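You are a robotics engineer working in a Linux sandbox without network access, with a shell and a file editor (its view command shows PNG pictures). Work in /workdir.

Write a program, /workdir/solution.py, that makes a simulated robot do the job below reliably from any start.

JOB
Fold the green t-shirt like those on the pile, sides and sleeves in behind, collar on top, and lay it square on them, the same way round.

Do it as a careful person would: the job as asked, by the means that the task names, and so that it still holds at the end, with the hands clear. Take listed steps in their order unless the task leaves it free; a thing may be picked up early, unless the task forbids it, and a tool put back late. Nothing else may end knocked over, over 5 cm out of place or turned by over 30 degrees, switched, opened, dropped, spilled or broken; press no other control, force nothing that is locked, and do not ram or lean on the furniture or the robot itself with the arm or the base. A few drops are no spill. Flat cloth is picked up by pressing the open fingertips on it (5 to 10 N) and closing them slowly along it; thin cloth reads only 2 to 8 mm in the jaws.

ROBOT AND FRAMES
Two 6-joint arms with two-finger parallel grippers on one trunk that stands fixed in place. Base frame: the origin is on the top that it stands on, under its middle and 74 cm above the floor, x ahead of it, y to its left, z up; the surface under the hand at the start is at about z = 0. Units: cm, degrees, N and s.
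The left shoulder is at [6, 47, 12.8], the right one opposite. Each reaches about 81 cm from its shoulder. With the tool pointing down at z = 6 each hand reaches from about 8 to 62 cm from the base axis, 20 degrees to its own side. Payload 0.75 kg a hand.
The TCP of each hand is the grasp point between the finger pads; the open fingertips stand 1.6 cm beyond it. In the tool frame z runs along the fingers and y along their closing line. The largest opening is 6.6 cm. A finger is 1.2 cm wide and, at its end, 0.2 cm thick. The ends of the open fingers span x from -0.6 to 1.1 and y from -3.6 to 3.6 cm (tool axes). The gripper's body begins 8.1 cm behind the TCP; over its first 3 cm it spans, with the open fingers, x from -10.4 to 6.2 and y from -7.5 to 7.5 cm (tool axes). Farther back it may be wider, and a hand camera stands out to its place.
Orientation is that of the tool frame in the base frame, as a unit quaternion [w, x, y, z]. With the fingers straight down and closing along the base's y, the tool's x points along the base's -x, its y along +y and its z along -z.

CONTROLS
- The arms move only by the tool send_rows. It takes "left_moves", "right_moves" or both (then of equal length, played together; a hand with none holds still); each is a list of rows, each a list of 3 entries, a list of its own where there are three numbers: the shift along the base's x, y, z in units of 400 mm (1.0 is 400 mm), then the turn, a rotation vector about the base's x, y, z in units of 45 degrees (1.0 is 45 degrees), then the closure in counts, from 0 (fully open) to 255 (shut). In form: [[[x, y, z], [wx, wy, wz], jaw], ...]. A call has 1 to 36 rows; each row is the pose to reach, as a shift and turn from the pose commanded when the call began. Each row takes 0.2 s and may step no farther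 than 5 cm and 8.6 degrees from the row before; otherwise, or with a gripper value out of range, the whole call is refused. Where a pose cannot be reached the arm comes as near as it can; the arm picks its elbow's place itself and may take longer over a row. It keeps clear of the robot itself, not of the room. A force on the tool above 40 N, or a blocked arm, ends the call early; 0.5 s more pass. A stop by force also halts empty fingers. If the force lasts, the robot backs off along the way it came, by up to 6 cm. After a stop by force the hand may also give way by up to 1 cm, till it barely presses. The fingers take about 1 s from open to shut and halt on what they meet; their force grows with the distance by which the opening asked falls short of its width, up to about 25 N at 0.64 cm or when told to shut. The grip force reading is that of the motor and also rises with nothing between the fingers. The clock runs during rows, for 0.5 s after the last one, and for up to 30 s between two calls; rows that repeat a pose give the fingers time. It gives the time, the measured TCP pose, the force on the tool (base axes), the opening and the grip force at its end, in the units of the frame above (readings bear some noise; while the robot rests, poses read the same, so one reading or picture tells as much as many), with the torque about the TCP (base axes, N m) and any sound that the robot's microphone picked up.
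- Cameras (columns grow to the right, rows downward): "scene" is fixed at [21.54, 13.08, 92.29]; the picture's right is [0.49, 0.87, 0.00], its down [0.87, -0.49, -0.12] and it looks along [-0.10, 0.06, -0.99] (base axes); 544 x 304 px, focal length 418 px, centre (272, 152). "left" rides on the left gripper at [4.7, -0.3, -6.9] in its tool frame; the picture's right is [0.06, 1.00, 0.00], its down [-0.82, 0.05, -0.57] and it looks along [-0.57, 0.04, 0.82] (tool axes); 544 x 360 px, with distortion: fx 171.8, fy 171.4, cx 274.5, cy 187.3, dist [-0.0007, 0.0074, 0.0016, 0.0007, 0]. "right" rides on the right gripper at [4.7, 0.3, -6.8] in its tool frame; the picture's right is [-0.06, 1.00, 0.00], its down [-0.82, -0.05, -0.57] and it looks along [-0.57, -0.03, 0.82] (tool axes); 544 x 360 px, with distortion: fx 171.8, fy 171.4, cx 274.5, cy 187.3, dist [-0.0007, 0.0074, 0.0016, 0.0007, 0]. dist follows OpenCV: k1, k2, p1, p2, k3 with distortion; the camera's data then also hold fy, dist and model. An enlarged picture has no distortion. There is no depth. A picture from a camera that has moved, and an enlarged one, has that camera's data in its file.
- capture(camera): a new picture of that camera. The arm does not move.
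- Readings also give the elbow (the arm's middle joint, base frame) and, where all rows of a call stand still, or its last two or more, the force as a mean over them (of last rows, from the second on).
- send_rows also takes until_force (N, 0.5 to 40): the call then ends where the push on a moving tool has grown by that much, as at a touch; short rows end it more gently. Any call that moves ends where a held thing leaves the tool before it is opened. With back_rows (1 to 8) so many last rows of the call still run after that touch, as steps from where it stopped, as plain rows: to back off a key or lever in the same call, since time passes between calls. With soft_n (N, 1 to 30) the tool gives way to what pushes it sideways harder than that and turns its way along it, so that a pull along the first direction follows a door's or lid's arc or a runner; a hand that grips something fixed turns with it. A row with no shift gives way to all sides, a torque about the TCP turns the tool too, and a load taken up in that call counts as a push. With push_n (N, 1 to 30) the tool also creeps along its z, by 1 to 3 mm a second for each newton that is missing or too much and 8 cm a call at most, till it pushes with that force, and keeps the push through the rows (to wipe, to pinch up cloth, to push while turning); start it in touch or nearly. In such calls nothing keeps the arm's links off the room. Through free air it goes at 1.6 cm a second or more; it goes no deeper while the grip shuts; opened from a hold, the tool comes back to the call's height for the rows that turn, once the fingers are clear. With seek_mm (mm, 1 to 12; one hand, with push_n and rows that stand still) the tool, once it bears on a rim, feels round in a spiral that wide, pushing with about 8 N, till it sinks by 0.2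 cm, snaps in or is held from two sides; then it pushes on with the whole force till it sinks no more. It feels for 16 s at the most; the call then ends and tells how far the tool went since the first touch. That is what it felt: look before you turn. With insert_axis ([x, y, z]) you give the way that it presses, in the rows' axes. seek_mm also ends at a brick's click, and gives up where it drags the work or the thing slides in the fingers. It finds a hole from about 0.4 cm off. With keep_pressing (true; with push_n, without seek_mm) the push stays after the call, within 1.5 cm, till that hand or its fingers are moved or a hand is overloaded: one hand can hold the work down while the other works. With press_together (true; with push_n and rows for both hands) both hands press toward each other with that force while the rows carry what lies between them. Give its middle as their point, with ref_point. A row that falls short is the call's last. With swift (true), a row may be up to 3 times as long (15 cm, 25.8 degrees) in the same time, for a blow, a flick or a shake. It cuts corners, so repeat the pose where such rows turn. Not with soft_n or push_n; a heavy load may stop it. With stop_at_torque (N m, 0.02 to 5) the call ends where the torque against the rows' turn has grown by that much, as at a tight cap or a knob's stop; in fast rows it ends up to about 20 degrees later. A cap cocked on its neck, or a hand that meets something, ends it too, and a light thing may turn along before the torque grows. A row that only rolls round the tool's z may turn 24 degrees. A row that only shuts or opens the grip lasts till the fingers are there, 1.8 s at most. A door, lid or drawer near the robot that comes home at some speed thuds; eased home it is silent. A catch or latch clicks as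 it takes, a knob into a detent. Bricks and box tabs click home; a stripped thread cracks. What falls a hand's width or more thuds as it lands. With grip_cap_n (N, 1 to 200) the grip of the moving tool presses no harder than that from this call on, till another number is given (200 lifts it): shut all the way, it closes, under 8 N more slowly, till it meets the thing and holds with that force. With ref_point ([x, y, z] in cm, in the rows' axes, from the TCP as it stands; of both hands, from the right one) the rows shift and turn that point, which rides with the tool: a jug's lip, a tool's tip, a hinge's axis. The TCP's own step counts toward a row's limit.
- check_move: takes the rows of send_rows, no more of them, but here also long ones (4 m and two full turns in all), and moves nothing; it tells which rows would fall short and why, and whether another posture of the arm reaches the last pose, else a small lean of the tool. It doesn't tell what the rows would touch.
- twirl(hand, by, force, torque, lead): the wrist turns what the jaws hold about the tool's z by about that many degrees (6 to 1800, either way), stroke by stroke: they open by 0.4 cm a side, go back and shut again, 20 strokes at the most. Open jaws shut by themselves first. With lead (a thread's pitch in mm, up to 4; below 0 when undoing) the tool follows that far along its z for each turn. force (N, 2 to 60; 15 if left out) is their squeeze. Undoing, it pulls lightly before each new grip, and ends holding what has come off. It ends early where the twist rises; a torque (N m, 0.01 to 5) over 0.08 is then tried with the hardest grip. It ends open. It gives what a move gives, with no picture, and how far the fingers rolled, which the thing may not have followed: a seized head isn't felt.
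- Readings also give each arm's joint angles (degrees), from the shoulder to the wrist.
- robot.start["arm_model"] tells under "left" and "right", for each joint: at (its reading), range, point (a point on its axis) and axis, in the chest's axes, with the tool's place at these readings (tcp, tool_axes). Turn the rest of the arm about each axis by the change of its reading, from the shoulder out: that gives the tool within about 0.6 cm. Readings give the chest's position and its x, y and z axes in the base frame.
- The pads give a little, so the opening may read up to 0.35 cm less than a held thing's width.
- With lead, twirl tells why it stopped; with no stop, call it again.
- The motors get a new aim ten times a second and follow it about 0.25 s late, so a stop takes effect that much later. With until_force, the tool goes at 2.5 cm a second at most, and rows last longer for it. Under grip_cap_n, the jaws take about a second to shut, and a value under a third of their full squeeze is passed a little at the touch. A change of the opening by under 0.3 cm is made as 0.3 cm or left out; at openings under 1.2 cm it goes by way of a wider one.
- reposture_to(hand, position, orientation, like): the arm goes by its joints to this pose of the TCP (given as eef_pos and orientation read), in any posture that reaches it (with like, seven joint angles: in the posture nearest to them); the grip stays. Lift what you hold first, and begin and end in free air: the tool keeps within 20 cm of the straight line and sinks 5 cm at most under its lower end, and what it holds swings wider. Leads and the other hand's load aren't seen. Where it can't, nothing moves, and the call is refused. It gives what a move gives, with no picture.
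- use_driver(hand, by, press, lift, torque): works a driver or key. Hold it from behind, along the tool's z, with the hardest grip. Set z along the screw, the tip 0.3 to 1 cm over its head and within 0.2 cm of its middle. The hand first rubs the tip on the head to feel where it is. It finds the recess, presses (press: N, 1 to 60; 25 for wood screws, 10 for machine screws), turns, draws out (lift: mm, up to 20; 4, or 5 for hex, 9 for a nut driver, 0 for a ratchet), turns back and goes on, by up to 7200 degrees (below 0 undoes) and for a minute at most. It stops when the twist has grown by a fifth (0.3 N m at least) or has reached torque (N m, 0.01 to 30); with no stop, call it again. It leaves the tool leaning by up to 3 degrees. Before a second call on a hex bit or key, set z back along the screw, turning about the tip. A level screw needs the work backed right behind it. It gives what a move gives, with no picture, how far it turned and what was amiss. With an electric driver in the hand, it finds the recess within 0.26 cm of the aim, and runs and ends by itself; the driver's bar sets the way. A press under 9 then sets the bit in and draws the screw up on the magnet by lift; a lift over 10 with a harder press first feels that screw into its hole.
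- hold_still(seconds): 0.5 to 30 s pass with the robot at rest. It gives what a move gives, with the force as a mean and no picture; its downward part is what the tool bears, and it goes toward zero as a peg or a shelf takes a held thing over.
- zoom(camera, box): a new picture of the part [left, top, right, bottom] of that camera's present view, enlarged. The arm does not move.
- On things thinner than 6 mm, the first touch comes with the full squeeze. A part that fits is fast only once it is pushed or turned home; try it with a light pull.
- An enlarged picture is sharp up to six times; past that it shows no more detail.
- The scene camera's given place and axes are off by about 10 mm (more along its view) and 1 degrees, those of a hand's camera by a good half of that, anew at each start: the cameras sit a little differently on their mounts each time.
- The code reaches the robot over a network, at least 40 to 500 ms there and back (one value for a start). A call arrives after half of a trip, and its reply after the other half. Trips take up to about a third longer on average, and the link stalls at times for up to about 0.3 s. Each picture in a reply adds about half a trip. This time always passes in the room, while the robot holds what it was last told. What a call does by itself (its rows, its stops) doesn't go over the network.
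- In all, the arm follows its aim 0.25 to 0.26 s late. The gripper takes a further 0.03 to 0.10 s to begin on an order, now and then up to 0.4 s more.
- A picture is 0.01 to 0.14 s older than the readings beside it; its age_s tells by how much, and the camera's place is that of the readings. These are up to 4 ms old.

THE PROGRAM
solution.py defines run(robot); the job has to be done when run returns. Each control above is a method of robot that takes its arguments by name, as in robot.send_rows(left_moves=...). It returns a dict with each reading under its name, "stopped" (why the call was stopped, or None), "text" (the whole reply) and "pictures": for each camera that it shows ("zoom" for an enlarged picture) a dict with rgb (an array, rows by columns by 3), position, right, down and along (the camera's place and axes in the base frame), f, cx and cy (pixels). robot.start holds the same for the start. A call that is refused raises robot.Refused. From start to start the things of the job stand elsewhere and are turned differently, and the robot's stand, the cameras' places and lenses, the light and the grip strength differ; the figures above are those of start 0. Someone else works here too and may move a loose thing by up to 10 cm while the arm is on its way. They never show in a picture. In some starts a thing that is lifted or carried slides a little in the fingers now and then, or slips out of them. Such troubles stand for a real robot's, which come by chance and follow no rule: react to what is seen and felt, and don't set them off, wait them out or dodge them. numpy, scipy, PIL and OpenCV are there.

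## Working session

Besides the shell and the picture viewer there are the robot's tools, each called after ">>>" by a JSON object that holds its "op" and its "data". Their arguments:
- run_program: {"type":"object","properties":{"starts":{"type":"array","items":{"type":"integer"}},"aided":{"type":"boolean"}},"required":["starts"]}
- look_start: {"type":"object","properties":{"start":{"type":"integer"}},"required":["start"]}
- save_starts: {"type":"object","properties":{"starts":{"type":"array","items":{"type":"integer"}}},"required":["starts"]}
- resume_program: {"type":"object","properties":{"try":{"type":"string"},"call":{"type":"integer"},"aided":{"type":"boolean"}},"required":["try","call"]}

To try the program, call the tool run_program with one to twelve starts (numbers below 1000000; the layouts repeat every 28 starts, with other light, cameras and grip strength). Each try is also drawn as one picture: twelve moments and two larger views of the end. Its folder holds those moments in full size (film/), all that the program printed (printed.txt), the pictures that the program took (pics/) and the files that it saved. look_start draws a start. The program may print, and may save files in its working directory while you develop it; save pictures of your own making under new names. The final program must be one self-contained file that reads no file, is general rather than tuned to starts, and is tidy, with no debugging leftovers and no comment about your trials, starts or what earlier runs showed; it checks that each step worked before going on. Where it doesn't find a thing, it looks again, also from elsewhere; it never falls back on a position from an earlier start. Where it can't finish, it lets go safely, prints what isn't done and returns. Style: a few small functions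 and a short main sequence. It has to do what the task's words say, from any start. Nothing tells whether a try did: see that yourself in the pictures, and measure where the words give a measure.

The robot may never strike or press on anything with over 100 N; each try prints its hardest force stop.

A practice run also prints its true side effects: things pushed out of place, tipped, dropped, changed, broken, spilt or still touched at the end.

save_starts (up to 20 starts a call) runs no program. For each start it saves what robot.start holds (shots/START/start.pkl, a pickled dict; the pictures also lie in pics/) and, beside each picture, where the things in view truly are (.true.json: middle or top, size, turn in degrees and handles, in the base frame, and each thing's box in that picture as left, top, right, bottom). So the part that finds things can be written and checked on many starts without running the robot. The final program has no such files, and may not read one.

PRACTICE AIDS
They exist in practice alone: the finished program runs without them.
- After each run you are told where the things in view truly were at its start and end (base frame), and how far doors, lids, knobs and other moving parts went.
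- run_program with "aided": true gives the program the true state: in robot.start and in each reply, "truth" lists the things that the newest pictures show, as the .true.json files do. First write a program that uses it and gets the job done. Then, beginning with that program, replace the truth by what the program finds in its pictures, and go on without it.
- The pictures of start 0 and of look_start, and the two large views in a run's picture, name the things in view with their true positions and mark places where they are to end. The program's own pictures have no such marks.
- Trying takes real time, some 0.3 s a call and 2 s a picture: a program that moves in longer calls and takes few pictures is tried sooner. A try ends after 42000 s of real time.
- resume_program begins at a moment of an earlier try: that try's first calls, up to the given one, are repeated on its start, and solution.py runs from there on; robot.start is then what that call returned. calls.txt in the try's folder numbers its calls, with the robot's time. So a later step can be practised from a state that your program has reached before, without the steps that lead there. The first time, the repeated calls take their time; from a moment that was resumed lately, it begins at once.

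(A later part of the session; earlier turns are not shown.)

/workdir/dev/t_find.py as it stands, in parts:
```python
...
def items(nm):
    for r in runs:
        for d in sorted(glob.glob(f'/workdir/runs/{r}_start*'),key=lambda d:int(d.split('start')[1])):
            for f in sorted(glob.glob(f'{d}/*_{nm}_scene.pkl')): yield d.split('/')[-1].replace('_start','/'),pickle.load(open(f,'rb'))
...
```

```bash
cd /workdir; grep -h '!!' runs/00[689]*/log.txt | sed -E 's/[0-9]+(\.[0-9]+)?/N/g' | sort | uniq -c | sort -rn | cut -c1-330 | head -30; grep -v own= runs/009_start6/log.txt | sed -n '/#4[0-9] /,$p' | cut -c1-330 | head -20; python3 -c "
import pickle; s=pickle.load(open('shots/3/start.pkl','rb')); print(s.keys()); print({k:(type(v),) for k,v in s['pictures']['left'].items()}); print(s['arm_model']['right'])"
```

```text
     84     !! stopped in row N (left hand): the force on the tool changed by as much as was asked; the commanded pose now lies on the row's line, as far along as the tool got
     83     !! stopped in row N (right hand): the force on the tool changed by as much as was asked; the commanded pose now lies on the row's line, as far along as the tool got
     16     !! right hand out of reach, approached as far as the arm can: row N (row N: joint N at its end (N is at the shoulder); short by N cm and N degrees)
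     12     !! left hand out of reach, approached as far as the arm can: row N (row N: the arm would meet the other arm; short by N cm and N degrees)
      9     !! right hand out of reach, approached as far as the arm can: row N (row N: the arm would meet the other arm; short by N cm and N degrees)
      7     !! right hand out of reach, approached as far as the arm can: row N (row N: the arm is stretched; short by N cm and N degrees)
      6     !! stopped in row N (left hand): the force on the tool passed its limit at N N (the readings are from after the stop); the commanded pose is now the measured one
      3     !! stopped in row N (right hand): the force on the tool passed its limit at N N (the readings are from after the stop); the commanded pose is now the measured one
      3     !! right hand out of reach, approached as far as the arm can: row N (row N: the arm can't take that pose from this posture; short by N cm and N degrees)
      3     !! left hand out of reach, approached as far as the arm can: row N (row N: the arm is stretched; short by N cm and N degrees)
      2     !! stopped in row N (left hand): the held thing left the tool; the commanded pose is now the measured one
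      2     !! right hand out of reach, approached as far as the arm can: row N (row N: joint N, N at its end (N is at the shoulder); short by N cm and N degrees)
      1     !! stopped in row N (right hand): the held thing left the tool; the commanded pose is now the measured one
      1     !! stopped in row N (right hand): the arm was blocked (hand on something outside); the commanded pose is now the measured one
      1     !! right hand out of reach, approached as far as the arm can: row N (row N: the arm would meet the robot's body; short by N cm and N degrees)
      1     !! left hand out of reach, approached as far as the arm can: row N (row N: the arm would meet the robot's body; short by N cm and N degrees)
#40 cap s t=None real=6/3147
#41 left+right rows=36  t=90.9 real=45/3192 | l cmd=[12.3, -14.1, 9.5] err=[7.05, 41.43, 9.6] rot=[7.2, 4.5, 104.1] F=[0.6, -2.1, 0.8] w=0.42 | r cmd=[7.8, -29.9, 9.5] err=[28.77, 54.85, -3.33] rot=[53.6, -59.5, 42.7] F=[-0.3, -3.6, 1.8] w=4.39
    !! stopped in row 2 (right hand): the force on the tool passed its limit at 48 N (the readings are from after the stop); the commanded pose is now the measured one
#42 zoom s t=None real=5/3197
#43 left+right rows=1  t=92.3 real=43/3240 | l cmd=[19.4, 27.3, 19.1] err=[-0.03, 0.05, -0.04] rot=[0.1, 0.1, 0.0] F=[-0.1, -1.8, 0.6] w=3.02 | r cmd=[36.6, 25.0, 6.2] err=[-0.41, 0.01, -1.57] rot=[-0.6, 0.8, 0.4] F=[0.7, 8.9, -4.2] w=2.99
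#44 left+right rows=3  t=93.6 real=35/3275 | l cmd=[16.9, 28.8, 26.2] err=[0.06, 0.06, -0.64] rot=[0.6, 0.2, -0.2] F=[0.8, -0.7, -2.2] w=3.02 | r cmd=[34.3, 20.5, 8.7] err=[0.21, 0.12, 0.27] rot=[0.1, -0.0, -0.1] F=[3.2, 7.2, -3.0] w=2.99
#45 left+right rows=3  t=95.4 real=5/3280 | l cmd=[26.9, 28.9, 33.5] err=[-0.22, -0.1, 0.15] rot=[-0.6, -0.1, 0.2] F=[-1.9, 1.1, -2.4] w=3.02 | r cmd=[44.5, 20.6, 17.0] err=[0.04, 0.01, 2.16] rot=[2.0, -0.1, 0.0] F=[-3.4, -2.9, 1.7] w=2.99
#46 left+right rows=24  t=96.3 real=4/3284 | l cmd=[30.0, 14.0, 28.0] err=[-3.2, 14.46, 5.63] rot=[-27.4, -19.3, 40.1] F=[-1.1, 0.3, -3.5] w=3.02 | r cmd=[36.0, -38.0, 26.0] err=[8.58, 58.04, -9.57] rot=[68.1, -32.3, 4.6] F=[5.2, 5.8, -3.4] w=2.99
    !! right hand out of reach, approached as far as the arm can: row 1 (row 1: joint 6 at its end (1 is at the shoulder); short by 0.5 cm and 3.0 degrees)
#47 left+right rows=19  t=97.3 real=4/3288 | l cmd=[32.0, 36.0, 28.0] err=[-5.04, -7.31, 5.45] rot=[-19.3, -19.0, 14.4] F=[-2.1, 1.0, -3.8] w=3.02 | r cmd=[42.0, -50.0, 24.0] err=[2.38, 69.73, -7.53] rot=[67.6, -32.0, 4.7] F=[3.5, 4.3, -3.7] w=2.99
    !! right hand out of reach, approached as far as the arm can: row 1 (row 1: joint 6 at its end (1 is at the shoulder); short by 1.9 cm and 7.0 degrees)
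#48 zoom s t=None real=1/3289
dict_keys(['stopped', 'text', 'time', 'left_eef_pos', 'left_orientation', 'left_wrist_force', 'left_torque', 'left_gripper_width', 'left_grip_force', 'left_joint angles', 'left_elbow', 'right_eef_pos', 'right_orientation', 'right_wrist_force', 'right_torque', 'right_gripper_width', 'right_grip_force', 'right_joint angles', 'right_elbow', 'chest position', 'chest axes', 'pictures', 'arm_model'])
{'position': (<class 'numpy.ndarray'>,), 'right': (<class 'numpy.ndarray'>,), 'down': (<class 'numpy.ndarray'>,), 'along': (<class 'numpy.ndarray'>,), 'f': (<class 'float'>,), 'cx': (<class 'float'>,), 'cy': (<class 'float'>,), 'fy': (<class 'float'>,), 'dist': (<class 'numpy.ndarray'>,), 'model': (<class 'str'>,), 'age_s': (<class 'float'>,), 'rgb': (<class 'numpy.ndarray'>,)}
{'at': [0.08, -3.79, 0.0, 99.18, 0.15, 85.43, -0.25], 'range': [[-175.0, 175.0], [-104.0, 70.0], [0.0, 0.0], [2.0, 178.0], [-175.0, 175.0], [-105.0, 126.0], [-175.0, 175.0]], 'point': [[6.0, -47.0, -4.8], [6.0, -47.0, 0.0], [6.0, -47.0, 0.0], [9.96, -46.99, 30.33], [29.87, -46.97, 28.45], [39.83, -46.96, 27.51], [39.68, -46.93, 17.04]], 'axis': [[0.0, 0.0, 1.0], [-0.0013, 1.0, 0.0], [0.0, 0.0, 0.0], [-0.0013, 1.0, 0.0], [0.9956, 0.0013, -0.0939], [-0.0011, 1.0, 0.0026], [-0.0143, 0.0025, -0.9999]], 'slides': [False, False, False, False, False, False, False], 'tcp': [39.55, -46.9, 7.54], 'tool_axes': [[-0.9999, -0.0048, 0.0135], [-0.0047, 1.0, 0.0026], [-0.0135, 0.0025, -0.9999]]}
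```

```bash
cd /workdir; ls; ls src dev tools runs | head -150; cat src/a_head.py
```

```text
dev
pics
runs
shots
solution.py
src
start0
tools
view
dev:
__pycache__
lib.py
mock.py
mock8.py
mock9.py
t_find.py
t_reg.py
vis.py

runs:
002_start1
004_start3
005_start2
005_start3
005_start4
005_start5
005_start6
005_start8
006_start13
006_start15
006_start17
006_start18
006_start2
006_start20
006_start21
006_start3
006_start4
006_start5
006_start6
006_start8
007_start0
007_start14
007_start3
008_start13
008_start15
008_start17
008_start18
008_start2
008_start20
008_start21
008_start3
008_start4
008_start5
008_start6
008_start8
009_start1
009_start14
009_start16
009_start19
009_start2
009_start22
009_start3
009_start4
009_start5
009_start6
009_start7
009_start9

src:
a_head.py
b_vision.py
c_find.py

tools:
grasps.py
hov.py
hover.py
ikcheck.py
mont.py
raw.py
rect.py
sheet.py
tips.py
tips2.py
views.py
"""Fold the heaped green t-shirt like those on the pile and lay it square on them.

The shirt is hung by a sleeve, spread front up between that sleeve and the opposite hem,
hung by one side and laid in an S so that both sides end up behind, and then taken by its
middle and drawn onto the pile, which rolls the hem half under.
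"""
from collections import namedtuple

import cv2
import numpy as np
from scipy.ndimage import map_coordinates
from scipy.optimize import least_squares
from scipy.spatial.transform import Rotation

HANDS = ('left', 'right')
SHOULDER = {'left': np.array([6, 47, 12.8]), 'right': np.array([6, -47, 12.8])}
UPPER_ARM, FOREARM, HAND_LENGTH = 30.59, 30.0, 19.97
DOWN = Rotation.from_matrix(np.diag([-1., 1, -1]))
FINGERTIP = np.array([0.72, 0.12, 1.6])     # corner of a shut fingertip that its camera sees
FULL_OPENING = 6.6

CELL = 0.25                                 # top views of the table, in cm
ORIGIN = np.array([-18., -56.])
GRID = ORIGIN + CELL * np.dstack(np.mgrid[:320, :500])
PILE_TOP = 4.1

Oblong = namedtuple("Oblong", "middle up length width sticks_out")


class Failed(Exception):
    """A step did not work."""


class Hidden(Failed):
    """A picture does not show what is wanted."""


# ---------------------------------------------------------------- geometry

def unit(v):
    return np.asarray(v, float) / np.linalg.norm(v)


def heading(angle):
    return np.array([np.cos(np.radians(angle)), np.sin(np.radians(angle))])


def bearing(v):
    return np.degrees(np.arctan2(v[1], v[0]))


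def wrap(angle, period=360):
    return (angle + period / 2) % period - period / 2


def left_of(v):
    return np.array([-v[1], v[0]])


def pose(xy, z, yaw, lean=0, towards=0):
    """x, y, z, the turn about the vertical, and the lean of the fingers towards x and y."""
    return np.r_[xy[:2], z, yaw, lean * heading(towards)]


def rotation(p):
    p = np.asarray(p, float)
    lean = np.stack([p[..., 5], -p[..., 4], 0 * p[..., 3]], -1)
    return (Rotation.from_rotvec(lean, degrees=True)
            * Rotation.from_rotvec(p[..., 3:4] * [0, 0, 1], degrees=True) * DOWN)


def read_pose(reply, hand, near_yaw=0):
    turn = Rotation.from_quat(np.roll(reply[hand + '_orientation'], -1))
    fingers = turn.apply([0, 0, 1])
    p = pose(reply[hand + '_eef_pos'], reply[hand + '_eef_pos'][2], 0,
             np.degrees(np.arccos(np.clip(-fingers[2], -1, 1))), bearing(fingers))
    p[3] = near_yaw + wrap(bearing((rotation(p).inv() * turn).apply([1, 0, 0])) * -1 - near_yaw)
    return p


def in_reach(hand, poses, spare=0.0):
    """Whether the wrist is near enough to the shoulder and not bent too far."""
    fingers = rotation(poses).apply([0, 0, 1])
    wrist = poses[..., :3] - SHOULDER[hand] - HAND_LENGTH * fingers
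    span, out = np.linalg.norm(wrist, axis=-1), np.linalg.norm(wrist[..., :2], axis=-1)
    corner = (UPPER_ARM ** 2 + span ** 2 - FOREARM ** 2) / (2 * UPPER_ARM * span)
    rise = np.arctan2(wrist[..., 2], out) + np.arccos(np.clip(corner, -1, 1))
    elbow = UPPER_ARM * np.stack([np.cos(rise) * wrist[..., 0] / out,
                                  np.cos(rise) * wrist[..., 1] / out, np.sin(rise)], -1)
    bend = np.degrees(np.arccos(np.clip(((wrist - elbow) * fingers).sum(-1) / FOREARM, -1, 1)))
    return (span < 59.3 - spare) & (bend < 122) & (np.degrees(rise) > 11.7 + 5 * spare)


def eased(hand, p):
    """The pose with the fingers leaning away from the shoulder as far as reach asks."""
    away = np.r_[0, 0, 0, 0, unit((p[:3] - SHOULDER[hand])[:2])]
    choices = p + np.arange(0, 121, 1.5)[:, None] * away
    return choices[np.argmax(in_reach(hand, choices))]
```

```bash
cd /workdir; cat src/b_vision.py
```

```text
# ---------------------------------------------------------------- pictures

def colour_masks(rgb):
    """The shirt, the pile, the print's red roof and the dark robot, with the table taken as white."""
    colours = cv2.GaussianBlur(rgb, (3, 3), 0).astype(np.float32) + 6
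    palest = colours.min(2)
    white = np.median(colours[palest >= np.percentile(palest[::4, ::4], 92)], 0)
    r, g, b = cv2.split(colours / white)
    shirt, pile = (g > 1.17 * r) & (g > 1.05 * b), (r > 1.5 * b) & (r > g)
    light = np.maximum(r, g)
    return dict(shirt=shirt, pile=pile, roof=(r > 1.7 * g) & (r > 1.7 * b), light=light,
                dark=(light < 0.4) & ~shirt & ~pile)


def project(picture, points):
    d = points - picture['position']
    depth = np.maximum(d @ picture['along'], 1e-3)
    return (picture['cx'] + picture['f'] * (d @ picture['right']) / depth,
            picture['cy'] + picture.get('fy', picture['f']) * (d @ picture['down']) / depth)


def rays(picture, u, v):
    return (np.outer((u - picture['cx']) / picture['f'], picture['right']) + picture['along']
            + np.outer((v - picture['cy']) / picture.get('fy', picture['f']), picture['down']))


def fingertips(opening):
    return np.array([FINGERTIP * [1, s, 1] + [0, s * opening / 2, 0] for s in (-1, 1)])


def mount_error(picture, at, opening):
    """How far a hand's camera sits from its given place (tool axes), by where the fingertips show."""
    turn, tips = rotation(at), fingertips(opening)
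    u, v = project(picture, at[:3] + turn.apply(tips))
    top, found = int(v.mean()) - 30, []
    grey, cloth = picture['light'], picture['shirt']
    for side, left in ((1, int(u.mean()) - 110), (-1, int(u.mean()) + 5)):
        box = np.s_[top:top + 85, left:left + 105]
        low, high = np.percentile(grey[box], [5, 85])
        dark = (grey[box] < low + 0.4 * (high - low)) & ~cloth[box]
        count, labels = cv2.connectedComponents(
            cv2.morphologyEx(dark.astype(np.uint8), cv2.MORPH_OPEN, np.ones((3, 3))))
        if count < 2:
            return None
        rows, columns = np.nonzero(labels == np.bincount(labels[-12:].ravel(), minlength=count)[1:].argmax() + 1)
        outermost = side * columns - 1.2 * rows
        corner = outermost > outermost.max() - 1
        found.append([columns[corner].mean() + left, rows[corner].mean() + top])
    sight = turn.inv().apply(rays(picture, *np.transpose(found)))
    across = np.eye(3) - np.einsum('ni,nj->nij', sight, sight) / (sight ** 2).sum(1)[:, None, None]
    error = (np.linalg.solve(across.sum(0), np.einsum('nij,nj->i', across, tips))
             - turn.inv().apply(picture['position'] - at[:3]))
    return error if np.linalg.norm(error) < 2.4 else None


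def hidden_by_robot(picture):
    """Pixels that show the dark robot, or lie where the camera's own fingers are."""
    width = 21 if 'tips' in picture else 5
    hidden = cv2.morphologyEx(picture['dark'].astype(np.uint8), cv2.MORPH_OPEN, np.ones((width, width)))
    if 'tips' in picture:
        u, v = project(picture, picture['tips'])
        rows, columns = np.indices(hidden.shape)
        below, aside = rows - v.mean(), abs(columns - u.mean()) - abs(u[1] - u[0]) / 2
        hidden |= (below > 0.1 * aside - 5) & (aside > 0.25 * below - 4)
    return cv2.dilate(hidden, np.ones((5, 5))) > 0


def sample(layer, points):
    return map_coordinates(layer.astype(float), ((points - ORIGIN) / CELL).T, order=1, mode='nearest')


def clearance(mask):
    """The distance of each cell from the nearest one outside the mask."""
    return cv2.distanceTransform(mask.astype(np.uint8), cv2.DIST_L2, 5) * CELL


def largest_patch(mask):
    """The largest patch of a mask, with its holes filled."""
    contours, _ = cv2.findContours(mask.astype(np.uint8), cv2.RETR_EXTERNAL, cv2.CHAIN_APPROX_NONE)
    patch = np.zeros(mask.shape, np.uint8)
    return cv2.drawContours(patch, sorted(contours, key=cv2.contourArea)[-1:], -1, 1, -1) > 0


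class View:
    """A top view of the shirt or the pile, with the parts that the camera could not see."""

    def __init__(self, picture, thing='shirt', z=0.5):
        self.picture, self.thing, self.z = picture, thing, z
        self.pixels = project(picture, np.dstack([GRID, np.full(GRID.shape[:2], z)]))
        self.hidden = self.layer(hidden_by_robot(picture), outside=1)
        self.coloured = self.layer(picture[thing])
        self.patch = largest_patch(self.coloured | self.layer(picture['roof']) & (clearance(~self.coloured) < 3))
        self.offsets = []

    def layer(self, mask, outside=0):
        u, v = (np.clip(c, -9, 1e4).astype(np.float32) for c in self.pixels)
        return cv2.remap(mask.astype(np.float32), u, v, cv2.INTER_LINEAR, borderValue=outside) > 0.5

    def outline(self):
        """Evenly spaced points round the cloth, anticlockwise."""
        if self.patch.sum() * CELL ** 2 < 60:
            raise Failed(f'the {self.thing} is not in view')
        contours, _ = cv2.findContours(self.patch.astype(np.uint8), cv2.RETR_EXTERNAL, cv2.CHAIN_APPROX_NONE)
        points = ORIGIN + CELL * contours[0][:, 0, ::-1]
        points = sum(np.roll(points, k, 0) for k in range(-2, 3)) / 5
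        way = np.r_[0, np.cumsum(np.linalg.norm(np.diff(points, axis=0), axis=1))]
        return np.column_stack([np.interp(np.arange(0, way[-1], CELL), way, c) for c in points.T])

    def require(self, points, share=0.9):
        """Fails unless most of these points lie clear of everything hidden."""
        if np.mean(sample(clearance(~self.hidden), points) > 0.8) < share:
            raise Hidden(f'the {self.thing} is partly hidden')

    def expected_offset(self, hand, xy):
        """What to take from a place in this view to get the hand's reading there."""
        weights = [(1 if h == hand else 0.3) / (np.sum((at - xy) ** 2) + 100) for h, at, _ in self.offsets]
        return np.average([o for _, _, o in self.offsets], 0, weights) if weights else np.zeros(2)


def rough_offset(view, close, centre, expected, search):
    """The shift, up to search cm from the expected one, that lays a close view best on a wider one."""
    reach, half = int(search / CELL), int(14 / CELL)
    unsure = view.hidden | (clearance(view.coloured | ~view.patch) < 2) & (clearance(view.patch) > 1)
    wide = np.where(unsure, 0, np.where(view.patch, 1, -1))
    near = np.where(close.hidden, 0, np.where(close.coloured, 1, -1)) * np.exp(-((GRID - centre) ** 2).sum(2) / 98)

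    def cut(layer, middle, size):
        i, j = np.round((middle - ORIGIN) / CELL).astype(int) + 2 * size
        return np.pad(layer, 2 * size)[i - size:i + size, j - size:j + size].astype(np.float32)

    near = cut(near, centre, half)
    score = cv2.matchTemplate(cut(wide, centre + expected, half + reach), near, cv2.TM_CCORR) / max(abs(near).sum(), 1)
    shifts = CELL * (np.dstack(np.indices(score.shape)) - reach)
    best = np.unravel_index(np.argmax(score - 0.25 * (shifts ** 2).sum(2) / search ** 2), score.shape)
    return expected + shifts[best]


def register(view, picture, expected, search):
    """The place of a hand's fingertips in a view less their read place, and the share of edges that agree."""
    pivot = picture['tips'].mean(0)
    close = View(picture, view.thing, view.z)
    start = np.r_[rough_offset(view, close, pivot[:2], expected, search), 0, 0, 0, 0]
    cloth = cv2.medianBlur(picture[view.thing].astype(np.uint8), 5)
    v, u = np.nonzero((cv2.morphologyEx(cloth, cv2.MORPH_GRADIENT, np.ones((3, 3))) > 0) & ~hidden_by_robot(picture))
    sight = rays(picture, u[::5], v[::5])
    distance = cv2.GaussianBlur(clearance(~view.patch) - clearance(view.patch) + CELL * (view.patch - 0.5), (0, 0), 1)

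    def spots(error):
        turn = Rotation.from_rotvec(error[3:], degrees=True)
        camera, turned = pivot + error[:3] + turn.apply(picture['position'] - pivot), turn.apply(sight)
        return camera[:2] + turned[:, :2] * (view.z - camera[2]) / np.minimum(turned[:, 2:], -1e-3)

    def misfit(error):
        off = sample(distance, spots(error)) / (0.35 + 0.005 * spread ** 2)
        return np.r_[0.5 * off / np.sqrt(1 + off ** 2), (error - start) / [1, 1, 0.4, 2.5, 2.5, 1.5]]

    spread = np.linalg.norm(spots(start) - start[:2] - pivot[:2], axis=1)
    used = (spread < 20) & (sample(clearance(~view.hidden), spots(start)) > 1) & (sample(distance, spots(start)) > -2.5)
    if used.sum() < 20:
        return start[:2], 0.0
    sight, spread = sight[used], spread[used]
    fit = least_squares(misfit, start, x_scale=[1, 1, 1, 4, 4, 4], max_nfev=20)
    register.last = fit.x, spots(fit.x), start[:2] #DBG
    return fit.x[:2], np.mean(abs(fit.fun[:-6]) < 0.42)
```

```bash
cd /workdir; cat src/c_find.py; cat solution.py
```

```text
# ---------------------------------------------------------------- places on the cloth

def stretch(outline, index, first, last):
    """The part of an outline from first to last cm beyond one of its points."""
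    steps = np.arange(round(first / CELL), round(last / CELL), 1 if last > first else -1)
    return outline[(index + steps) % len(outline)]


def fit_line(points):
    """The middle and direction of a row of points, and how far they stray from straight."""
    middle = points.mean(0)
    direction = np.linalg.svd(points - middle, full_matrices=False)[2][0]
    direction *= np.sign(direction @ (points[-1] - points[0]))
    return middle, direction, abs((points - middle) @ left_of(direction)).max()


def find_tip(view, towards=180):
    """The point of the heap that sticks out farthest on one side, and the way it points."""
    outline, middle = view.outline(), GRID[view.patch].mean(0)
    view.require(outline, 0.7)
    out = outline - middle
    index = np.argmax(np.linalg.norm(out, axis=1) * (abs(wrap(bearing(out.T) - towards)) < 50))
    view.require(stretch(outline, index, -4, 4))
    return outline[index], unit(out[index])


def find_hem(view, sleeve):
    """The hem's corner, farthest from the held sleeve, and the hem's direction from there."""
    outline = view.outline()
    length = (outline - sleeve) @ heading(-90) - 0.1 * abs(outline[:, 0] - sleeve[0])
    index = np.argmax(length)
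    view.require(stretch(outline, index, -10, 10))
    middle, along, crooked = fit_line(stretch(outline, index, -1, -7.5))
    side_middle, side, _ = fit_line(stretch(outline, index, 1, 6))
    angle = wrap(bearing(along) - bearing(side))
    find_hem.last = length[index], angle, crooked, bearing(along) #DBG
    if length[index] < 49.5 or not 70 < angle < 118 or crooked > 0.6:
        raise Failed('the hem does not lie flat')
    return middle + along * ((side_middle - middle) @ left_of(side)) / (along @ left_of(side)), along


def find_print(view):
    """The middle of the printed house and the direction of its roof, which points to the collar."""
    house = largest_patch(view.patch & ~view.coloured | view.patch & view.layer(view.picture['roof']))
    roof = house & view.layer(view.picture['roof'])
    if roof.sum() * CELL ** 2 < 3 or (house & ~roof).sum() * CELL ** 2 < 12:
        raise Failed(f'the print on the {view.thing} does not show')
    return GRID[house].mean(0), unit(GRID[roof].mean(0) - GRID[house & ~roof].mean(0))


def find_shoulder(view):
    """Where the collar meets the shoulder seam on the wearer's left, and the seam's direction."""
    outline = view.outline()
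    house, up = find_print(view)
    guess = house + 15.5 * up - 5.8 * left_of(up)
    span = int(2 / CELL)
    before, after = outline - np.roll(outline, span, 0), np.roll(outline, -span, 0) - outline
    score = wrap(bearing(after.T) - bearing(before.T)) - np.sum((outline - guess) ** 2, 1)
    index = np.argmax(score)
    view.require(stretch(outline, index, -10, 10))
    middle, along, crooked = fit_line(stretch(outline, index, -1.5, -9.5))
    neck = fit_line(stretch(outline, index, 1, 10))[1]
    find_shoulder.last = score[index], wrap(bearing(along) - bearing(up)), crooked, wrap(bearing(neck) - bearing(up)),np.linalg.norm(outline[index]-guess) #DBG
    if score[index] < 20 or crooked > 0.8 or abs(wrap(bearing(neck) - bearing(up) - 90)) > 30:
        raise Failed('the shoulder does not lie flat')
    return middle + along * ((outline[index] - middle) @ along), along


def find_oblong(view, up):
    """The middle, lengthwise direction, length and width of a folded garment, and how well it fills them."""
    outline = view.outline()
    view.require(outline, 0.93)
    cells = GRID[view.patch]
    for _ in range(3):
        along, across = outline @ up, outline @ left_of(up)
        ends, sides = np.percentile(cells @ up, [0.3, 99.7]), np.percentile(cells @ left_of(up), [0.3, 99.7])
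        mid_length, mid_width = abs(along - ends.mean()) < 0.4 * np.ptp(ends), abs(across - sides.mean()) < 0.4 * np.ptp(sides)
        edges = [mid_length & (across < sides.mean()), mid_length & (across > sides.mean())]
        slope = np.mean([np.polyfit(along[edge], across[edge], 1)[0] for edge in edges])
        up = unit(up + slope * left_of(up))
    along, across = outline @ up, outline @ left_of(up)
    sides = [np.median(across[edge]) for edge in edges]
    ends = [np.percentile(along[mid_width & (along < along.mean())], 30),
            np.percentile(along[mid_width & (along > along.mean())], 85)]
    middle = np.mean(ends) * up + np.mean(sides) * left_of(up)
    beyond = np.maximum(abs((outline - middle) @ up) - np.ptp(ends) / 2, abs((outline - middle) @ left_of(up)) - np.ptp(sides) / 2)
    return Oblong(middle, up, np.ptp(ends), np.ptp(sides), beyond.max())


def find_folded(view):
    return find_oblong(view, find_print(view)[1])

import sys; sys.path.insert(0,'/workdir/dev')
from lib import *
V={1:dict(W=4.4,touch='push',carry='hang',over=4,shove=1),2:dict(W=4.4,touch='until',carry='hang',over=0,shove=0),
   3:dict(W=6.6,touch='push',carry='hang',over=4,shove=1),4:dict(W=3.4,touch='push',carry='hang',over=2,shove=1),
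   5:dict(W=4.4,touch='until',carry='drag',over=0,shove=1),6:dict(W=4.4,touch='push',carry='drag',over=0,shove=0),
   7:dict(W=6.6,touch='until',carry='hang',over=2,shove=0),9:dict(W=3.4,touch='until',carry='drag',over=0,shove=1),
   14:dict(W=4.4,touch="push",carry="hang",over=2,shove=1),16:dict(W=5.4,touch='push',carry='drag',over=0,shove=1),
   19:dict(W=5.4,touch='until',carry='hang',over=7,shove=1),22:dict(W=4.4,touch='until',carry='hang',over=4,shove=0)}
SG={'left':1,'right':-1}; PARK={'left':([30,52,24],-50),'right':([36,-40,24],50)}
def P(xy,z): return np.array([xy[0],xy[1],z],float)
def own(b,k): return np.array(b.truth()['own_corners'][k])*[1,1,0]
def neck(b): return np.array(b.truth()['neck'])*[1,1,0]
def jaw(W): return int(255*(1-W/6.6))
def pinch(b,G,W,name,v,thick=0,via=()):
    """G: hand -> (point, yaw, least lean)"""
    w=W/2; j=jaw(W); S={}
    for h,(c,yaw0,lean0) in G.items():
        c=P(c,0); tb=bearing(c-SHOULDER[h]); found=None
        for dy in (0,10,20,30,40,50,60):
            yaw=yaw0+dy*np.sign(wrap(tb-yaw0,180)); t=yaw if abs(wrap(tb-yaw))<90 else yaw+180
            for lean in range(lean0,39,3):
                q=ori(yaw,lean,t); Js=[joints(h,c+[0,0,z],q) for z in(1,6)]
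                if all(J and J['d']<58.3 and J['sh']<62 for J in Js): found=q; break
            if found is not None: break
        b.say('edge',name,h,np.round(c,1),'yaw',round(yaw),'lean',lean); b.yaw[h]=yaw
        d=-q.apply([[x,y,1.6] for x in(-.6,1.1) for y in(-w,w)])[:,2].min()
        low=q.apply([0.25,0,1.6]) if lean<5 else q.apply([1.1 if q.apply([1,0,0])[2]<0 else -.6,0,1.6])
        S[h]=(c-low*[1,1,0],q,d)
    b.go(*via,{h:(xy+[0,0,d+7],q,j) for h,(xy,q,d) in S.items()},{h:(xy+[0,0,d+2.4+thick],q,j) for h,(xy,q,d) in S.items()})
    for h in S: b.snap(h,name+'_hover')
    for attempt in range(2):
        if v['touch']=='push':
            b.go({h:(xy+[0,0,d]-q.apply([0,0,.9+thick]),q,j) for h,(xy,q,d) in S.items()})
            b.play({h:[(b.p[h],b.q[h],j)]*7+[(b.p[h],b.q[h],255)] for h in S},push_n=5+2*attempt)
        else:
            for h,(xy,q,d) in S.items():
                b.go({h:(xy+[0,0,d+1.4+thick],q,j)},{h:(xy+[0,0,d-1.3],q,j),'step':0.5},until_force=6)
                if b.p[h][2]>d+.9+thick: b.go({h:(xy+[0,0,d-1.3],q,j),'step':0.5},until_force=6)
            b.go({h:(b.p[h]-[0,0,.2],None,j) for h in S},{h:(None,None,255) for h in S})
        b.say('GRASP',name,{h:(b.last[h+'_gripper_width'],round(b.p[h][2]-S[h][2],2)) for h in S})
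        S={h:s for h,s in S.items() if b.last[h+'_gripper_width']<0.1}
        if not S: break
        b.go({h:(b.p[h]+[0,0,2.5],None,255) for h in S},{h:(None,None,j) for h in S})
def letgo(b,away,shove=1,W=3.0):
    b.go({h:(None,None,jaw(W)) for h in away})
    b.go({h:(b.p[h]+3.0*shove*d+[0,0,.6],None,None) for h,d in away.items()},{h:(b.p[h]+3.5*shove*d-b.q[h].apply([0,0,5])+[0,0,3],None,None) for h,d in away.items()})
def park(b,*hs): b.fly({h:PARK[h] for h in hs or HANDS})
def look(b,name,c,r=28):
    p=b.r.start['pictures']['scene']; u,v=project(p,np.array([[c[0]+x*.8,c[1]+y,0] for x in(-r,r) for y in(-r,r)]))
    b.snap('scene',name,[max(0,u.min()),max(0,v.min()),min(544,u.max()),min(304,v.max())])
def two(x,z,y0,D,e=0,yaw=90,**k): return dict(left=([x,y0+D/2,z],-yaw,e),right=([x,y0-D/2,z],yaw,e),**k)
def run(robot):
    b=Bot(robot); sid=start_id(robot); v=V[sid]; b.say('start',sid,v); W=v['W']; w=W/2
    g=b.truth(); tip=own(b,3); a=unit((tip-g['centre'])*[1,1,0]); yaw=wrap(bearing(a)-180); p=tip-2.5*a
    pinch(b,{'left':(p,yaw,0)},6.6,'heap',v)
    b.fly({'left':([p[0]+4,p[1],18],yaw-10)},{'left':([24,10,40],-40)},{'left':([33,-2,62],-60),'right':([36,-34,22],45)},{'left':([33,-2,62],-60),'n':3},
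          {'left':([35,-2,50],-70)},{'left':([37,26,42],-80)},{'left':([38,47,22],-90)},{'left':([38,58,5],-90)})
    b.snap('scene','line')
    tip=own(b,1); rope=bearing(b.p['left']-tip); hd=rope+52
    pinch(b,{'right':(tip+6.8*heading(hd)+1.7*heading(hd-90),hd-90,0)},W,'hem',v)
    D=48; c=17
    b.fly(two(40,18,26,D-2),two(51,36,c,D,35),two(51,36,c,D,35,n=2),two(42,27,c,D,10),two(32,16,c,D),dict(left=([24.5,c+D/2,4],-90),right=([22.5,c-D/2,6],90)))
    b.go({'left':(None,None,0)})
    b.fly({'left':([26,44,14],-90)},{'left':([30,54,20],-90)})
    look(b,'diag',[36,16],30)
    n=neck(b); bb=bearing(own(b,2)-n)+14; p=n+10.4*heading(bb)+2.1*heading(bb-90); b.say('neck to sleeve',np.linalg.norm(own(b,2)-n))
    pinch(b,{'left':(p,bb-90,0)},W,'shoulder',v)
    pile=b.truth('yellow'); pc=P(pile['centre'],0); pa=pile['yaw']+90; pu=heading(pa); pl=np.cross(UP,pu); top=4.1
    edge=max((pc+s*12.2*pu+10.75*pl)[1] for s in(-1,1))
    D=38.0; c=min(max(edge+1.7,-10),-4)+D/2; Lf=21.0-w
    b.fly(two(40,24,c+1,D-2),two(47,45,c,D,20),two(47,45,c,D,20,n=3)); b.snap('scene','sidehang')
    b.fly(two(47,35,c,D,20),two(27,30.5,c,D),two(21,Lf+2.2,c,D,step=3))
    look(b,'flap',[30,c])
    tA,hA=own(b,3),own(b,0); xA=float(np.clip(tA[0]-18.0,17,25)); b.say('FLAP',round(tA[0]-18,1),round(hA[0]-6.8,1))
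    b.fly(two(xA,Lf+1.8,c,D,step=3),two(xA+Lf*.5,Lf*.6+2,c,D,step=3),two(xA+Lf*.85,Lf*.25+2.4,c,D,step=3),two(xA+Lf-.2,3.0,c,D,step=2))
    look(b,'stripheld',[32,c]); xB=(b.p['left'][0]+b.p['right'][0])/2+w
    letgo(b,{h:heading(0) for h in HANDS},v['shove']); park(b); look(b,'strip',[32,c])
    n=neck(b); y=n[1]+1.3-24.0; b.say('STRIP',xA,xB,n)
    pinch(b,{'left':([xA+1.9,y],-30,33),'right':([xB-2.1,y],20,0)},W,'cross',v,thick=.8)
    D=np.linalg.norm((b.p['left']-b.p['right'])[:2]); m=(b.p['left']+b.p['right'])/2*[1,1,0]; Ln=24.0-w
    yR=b.yaw['right']
    def pair(m,z,ang,**k):
        f=(90-ang)/90; l=heading(ang+90); pL=P(m+l*D/2,z); pR=P(m-l*D/2,z); yL=-30-f*90
        b.yaw.update(left=yL,right=yR-f*45)
        return dict(left=(pL,ori(yL,36+6*min(f,1),yL-np.interp(pL[0],[-8,6,22],[22,5,-20])*min(f,1)),None),right=(pR,ori(yR-f*45),None),**k)
    def over(s,z,**k): return pair(pc+s*pu,z,pa,**k)
    if v['carry']=='hang':
        H=Ln+1.6+top; s0=12.2+v['over']; mid=(m+pc+s0*pu)/2
        b.go(pair(m,12,90),pair(m,H+4,90,step=4),pair(m,H+4,90,n=2)); b.snap('scene','hanging'); b.snap('left','hanging'); b.snap('right','hanging')
        b.go(pair(mid,H+4,(90+pa)/2,step=3),over(s0,H+4,step=3),over(s0,H+4,n=4),over(s0,H-1.5,step=3),over(12.2-Ln*.55,top+Ln*.62+1.6,step=3),over(12.2-Ln*.88,top+Ln*.27+2,step=3),over(12.2-Ln,top+3.2,step=2))
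    else:
        s0=min(26,(46-pc[0])); e=pc+s0*pu
        b.go(pair(m+[0,8,0],13,90),pair(m+[0,17,0],20,90),pair(m+[0,17,0],20,90,n=2),pair(m+[1,6,0],14,90,step=3),pair(m+[4,-6,0],11,90,step=3)); b.snap('scene','hanging')
        b.go(pair(e+[2,9,0],12,70),pair(e,13,(40+pa)),over(s0-10,13),over(0,12),over(12.2-Ln+3,9.5,step=3),over(12.2-Ln,top+3.2,step=2))
    look(b,'placed',pc,22)
    letgo(b,{h:-pu for h in HANDS},v['shove']*.8)
    b.go({h:(b.p[h]+[10,0,8],None,None) for h in HANDS}); b.fly({'left':([30,14,28],-80),'right':([36,-38,26],20)}); b.fly({'left':([32,36,28],-60),'right':([42,-50,24],20)})
    look(b,'end',pc,20)
```

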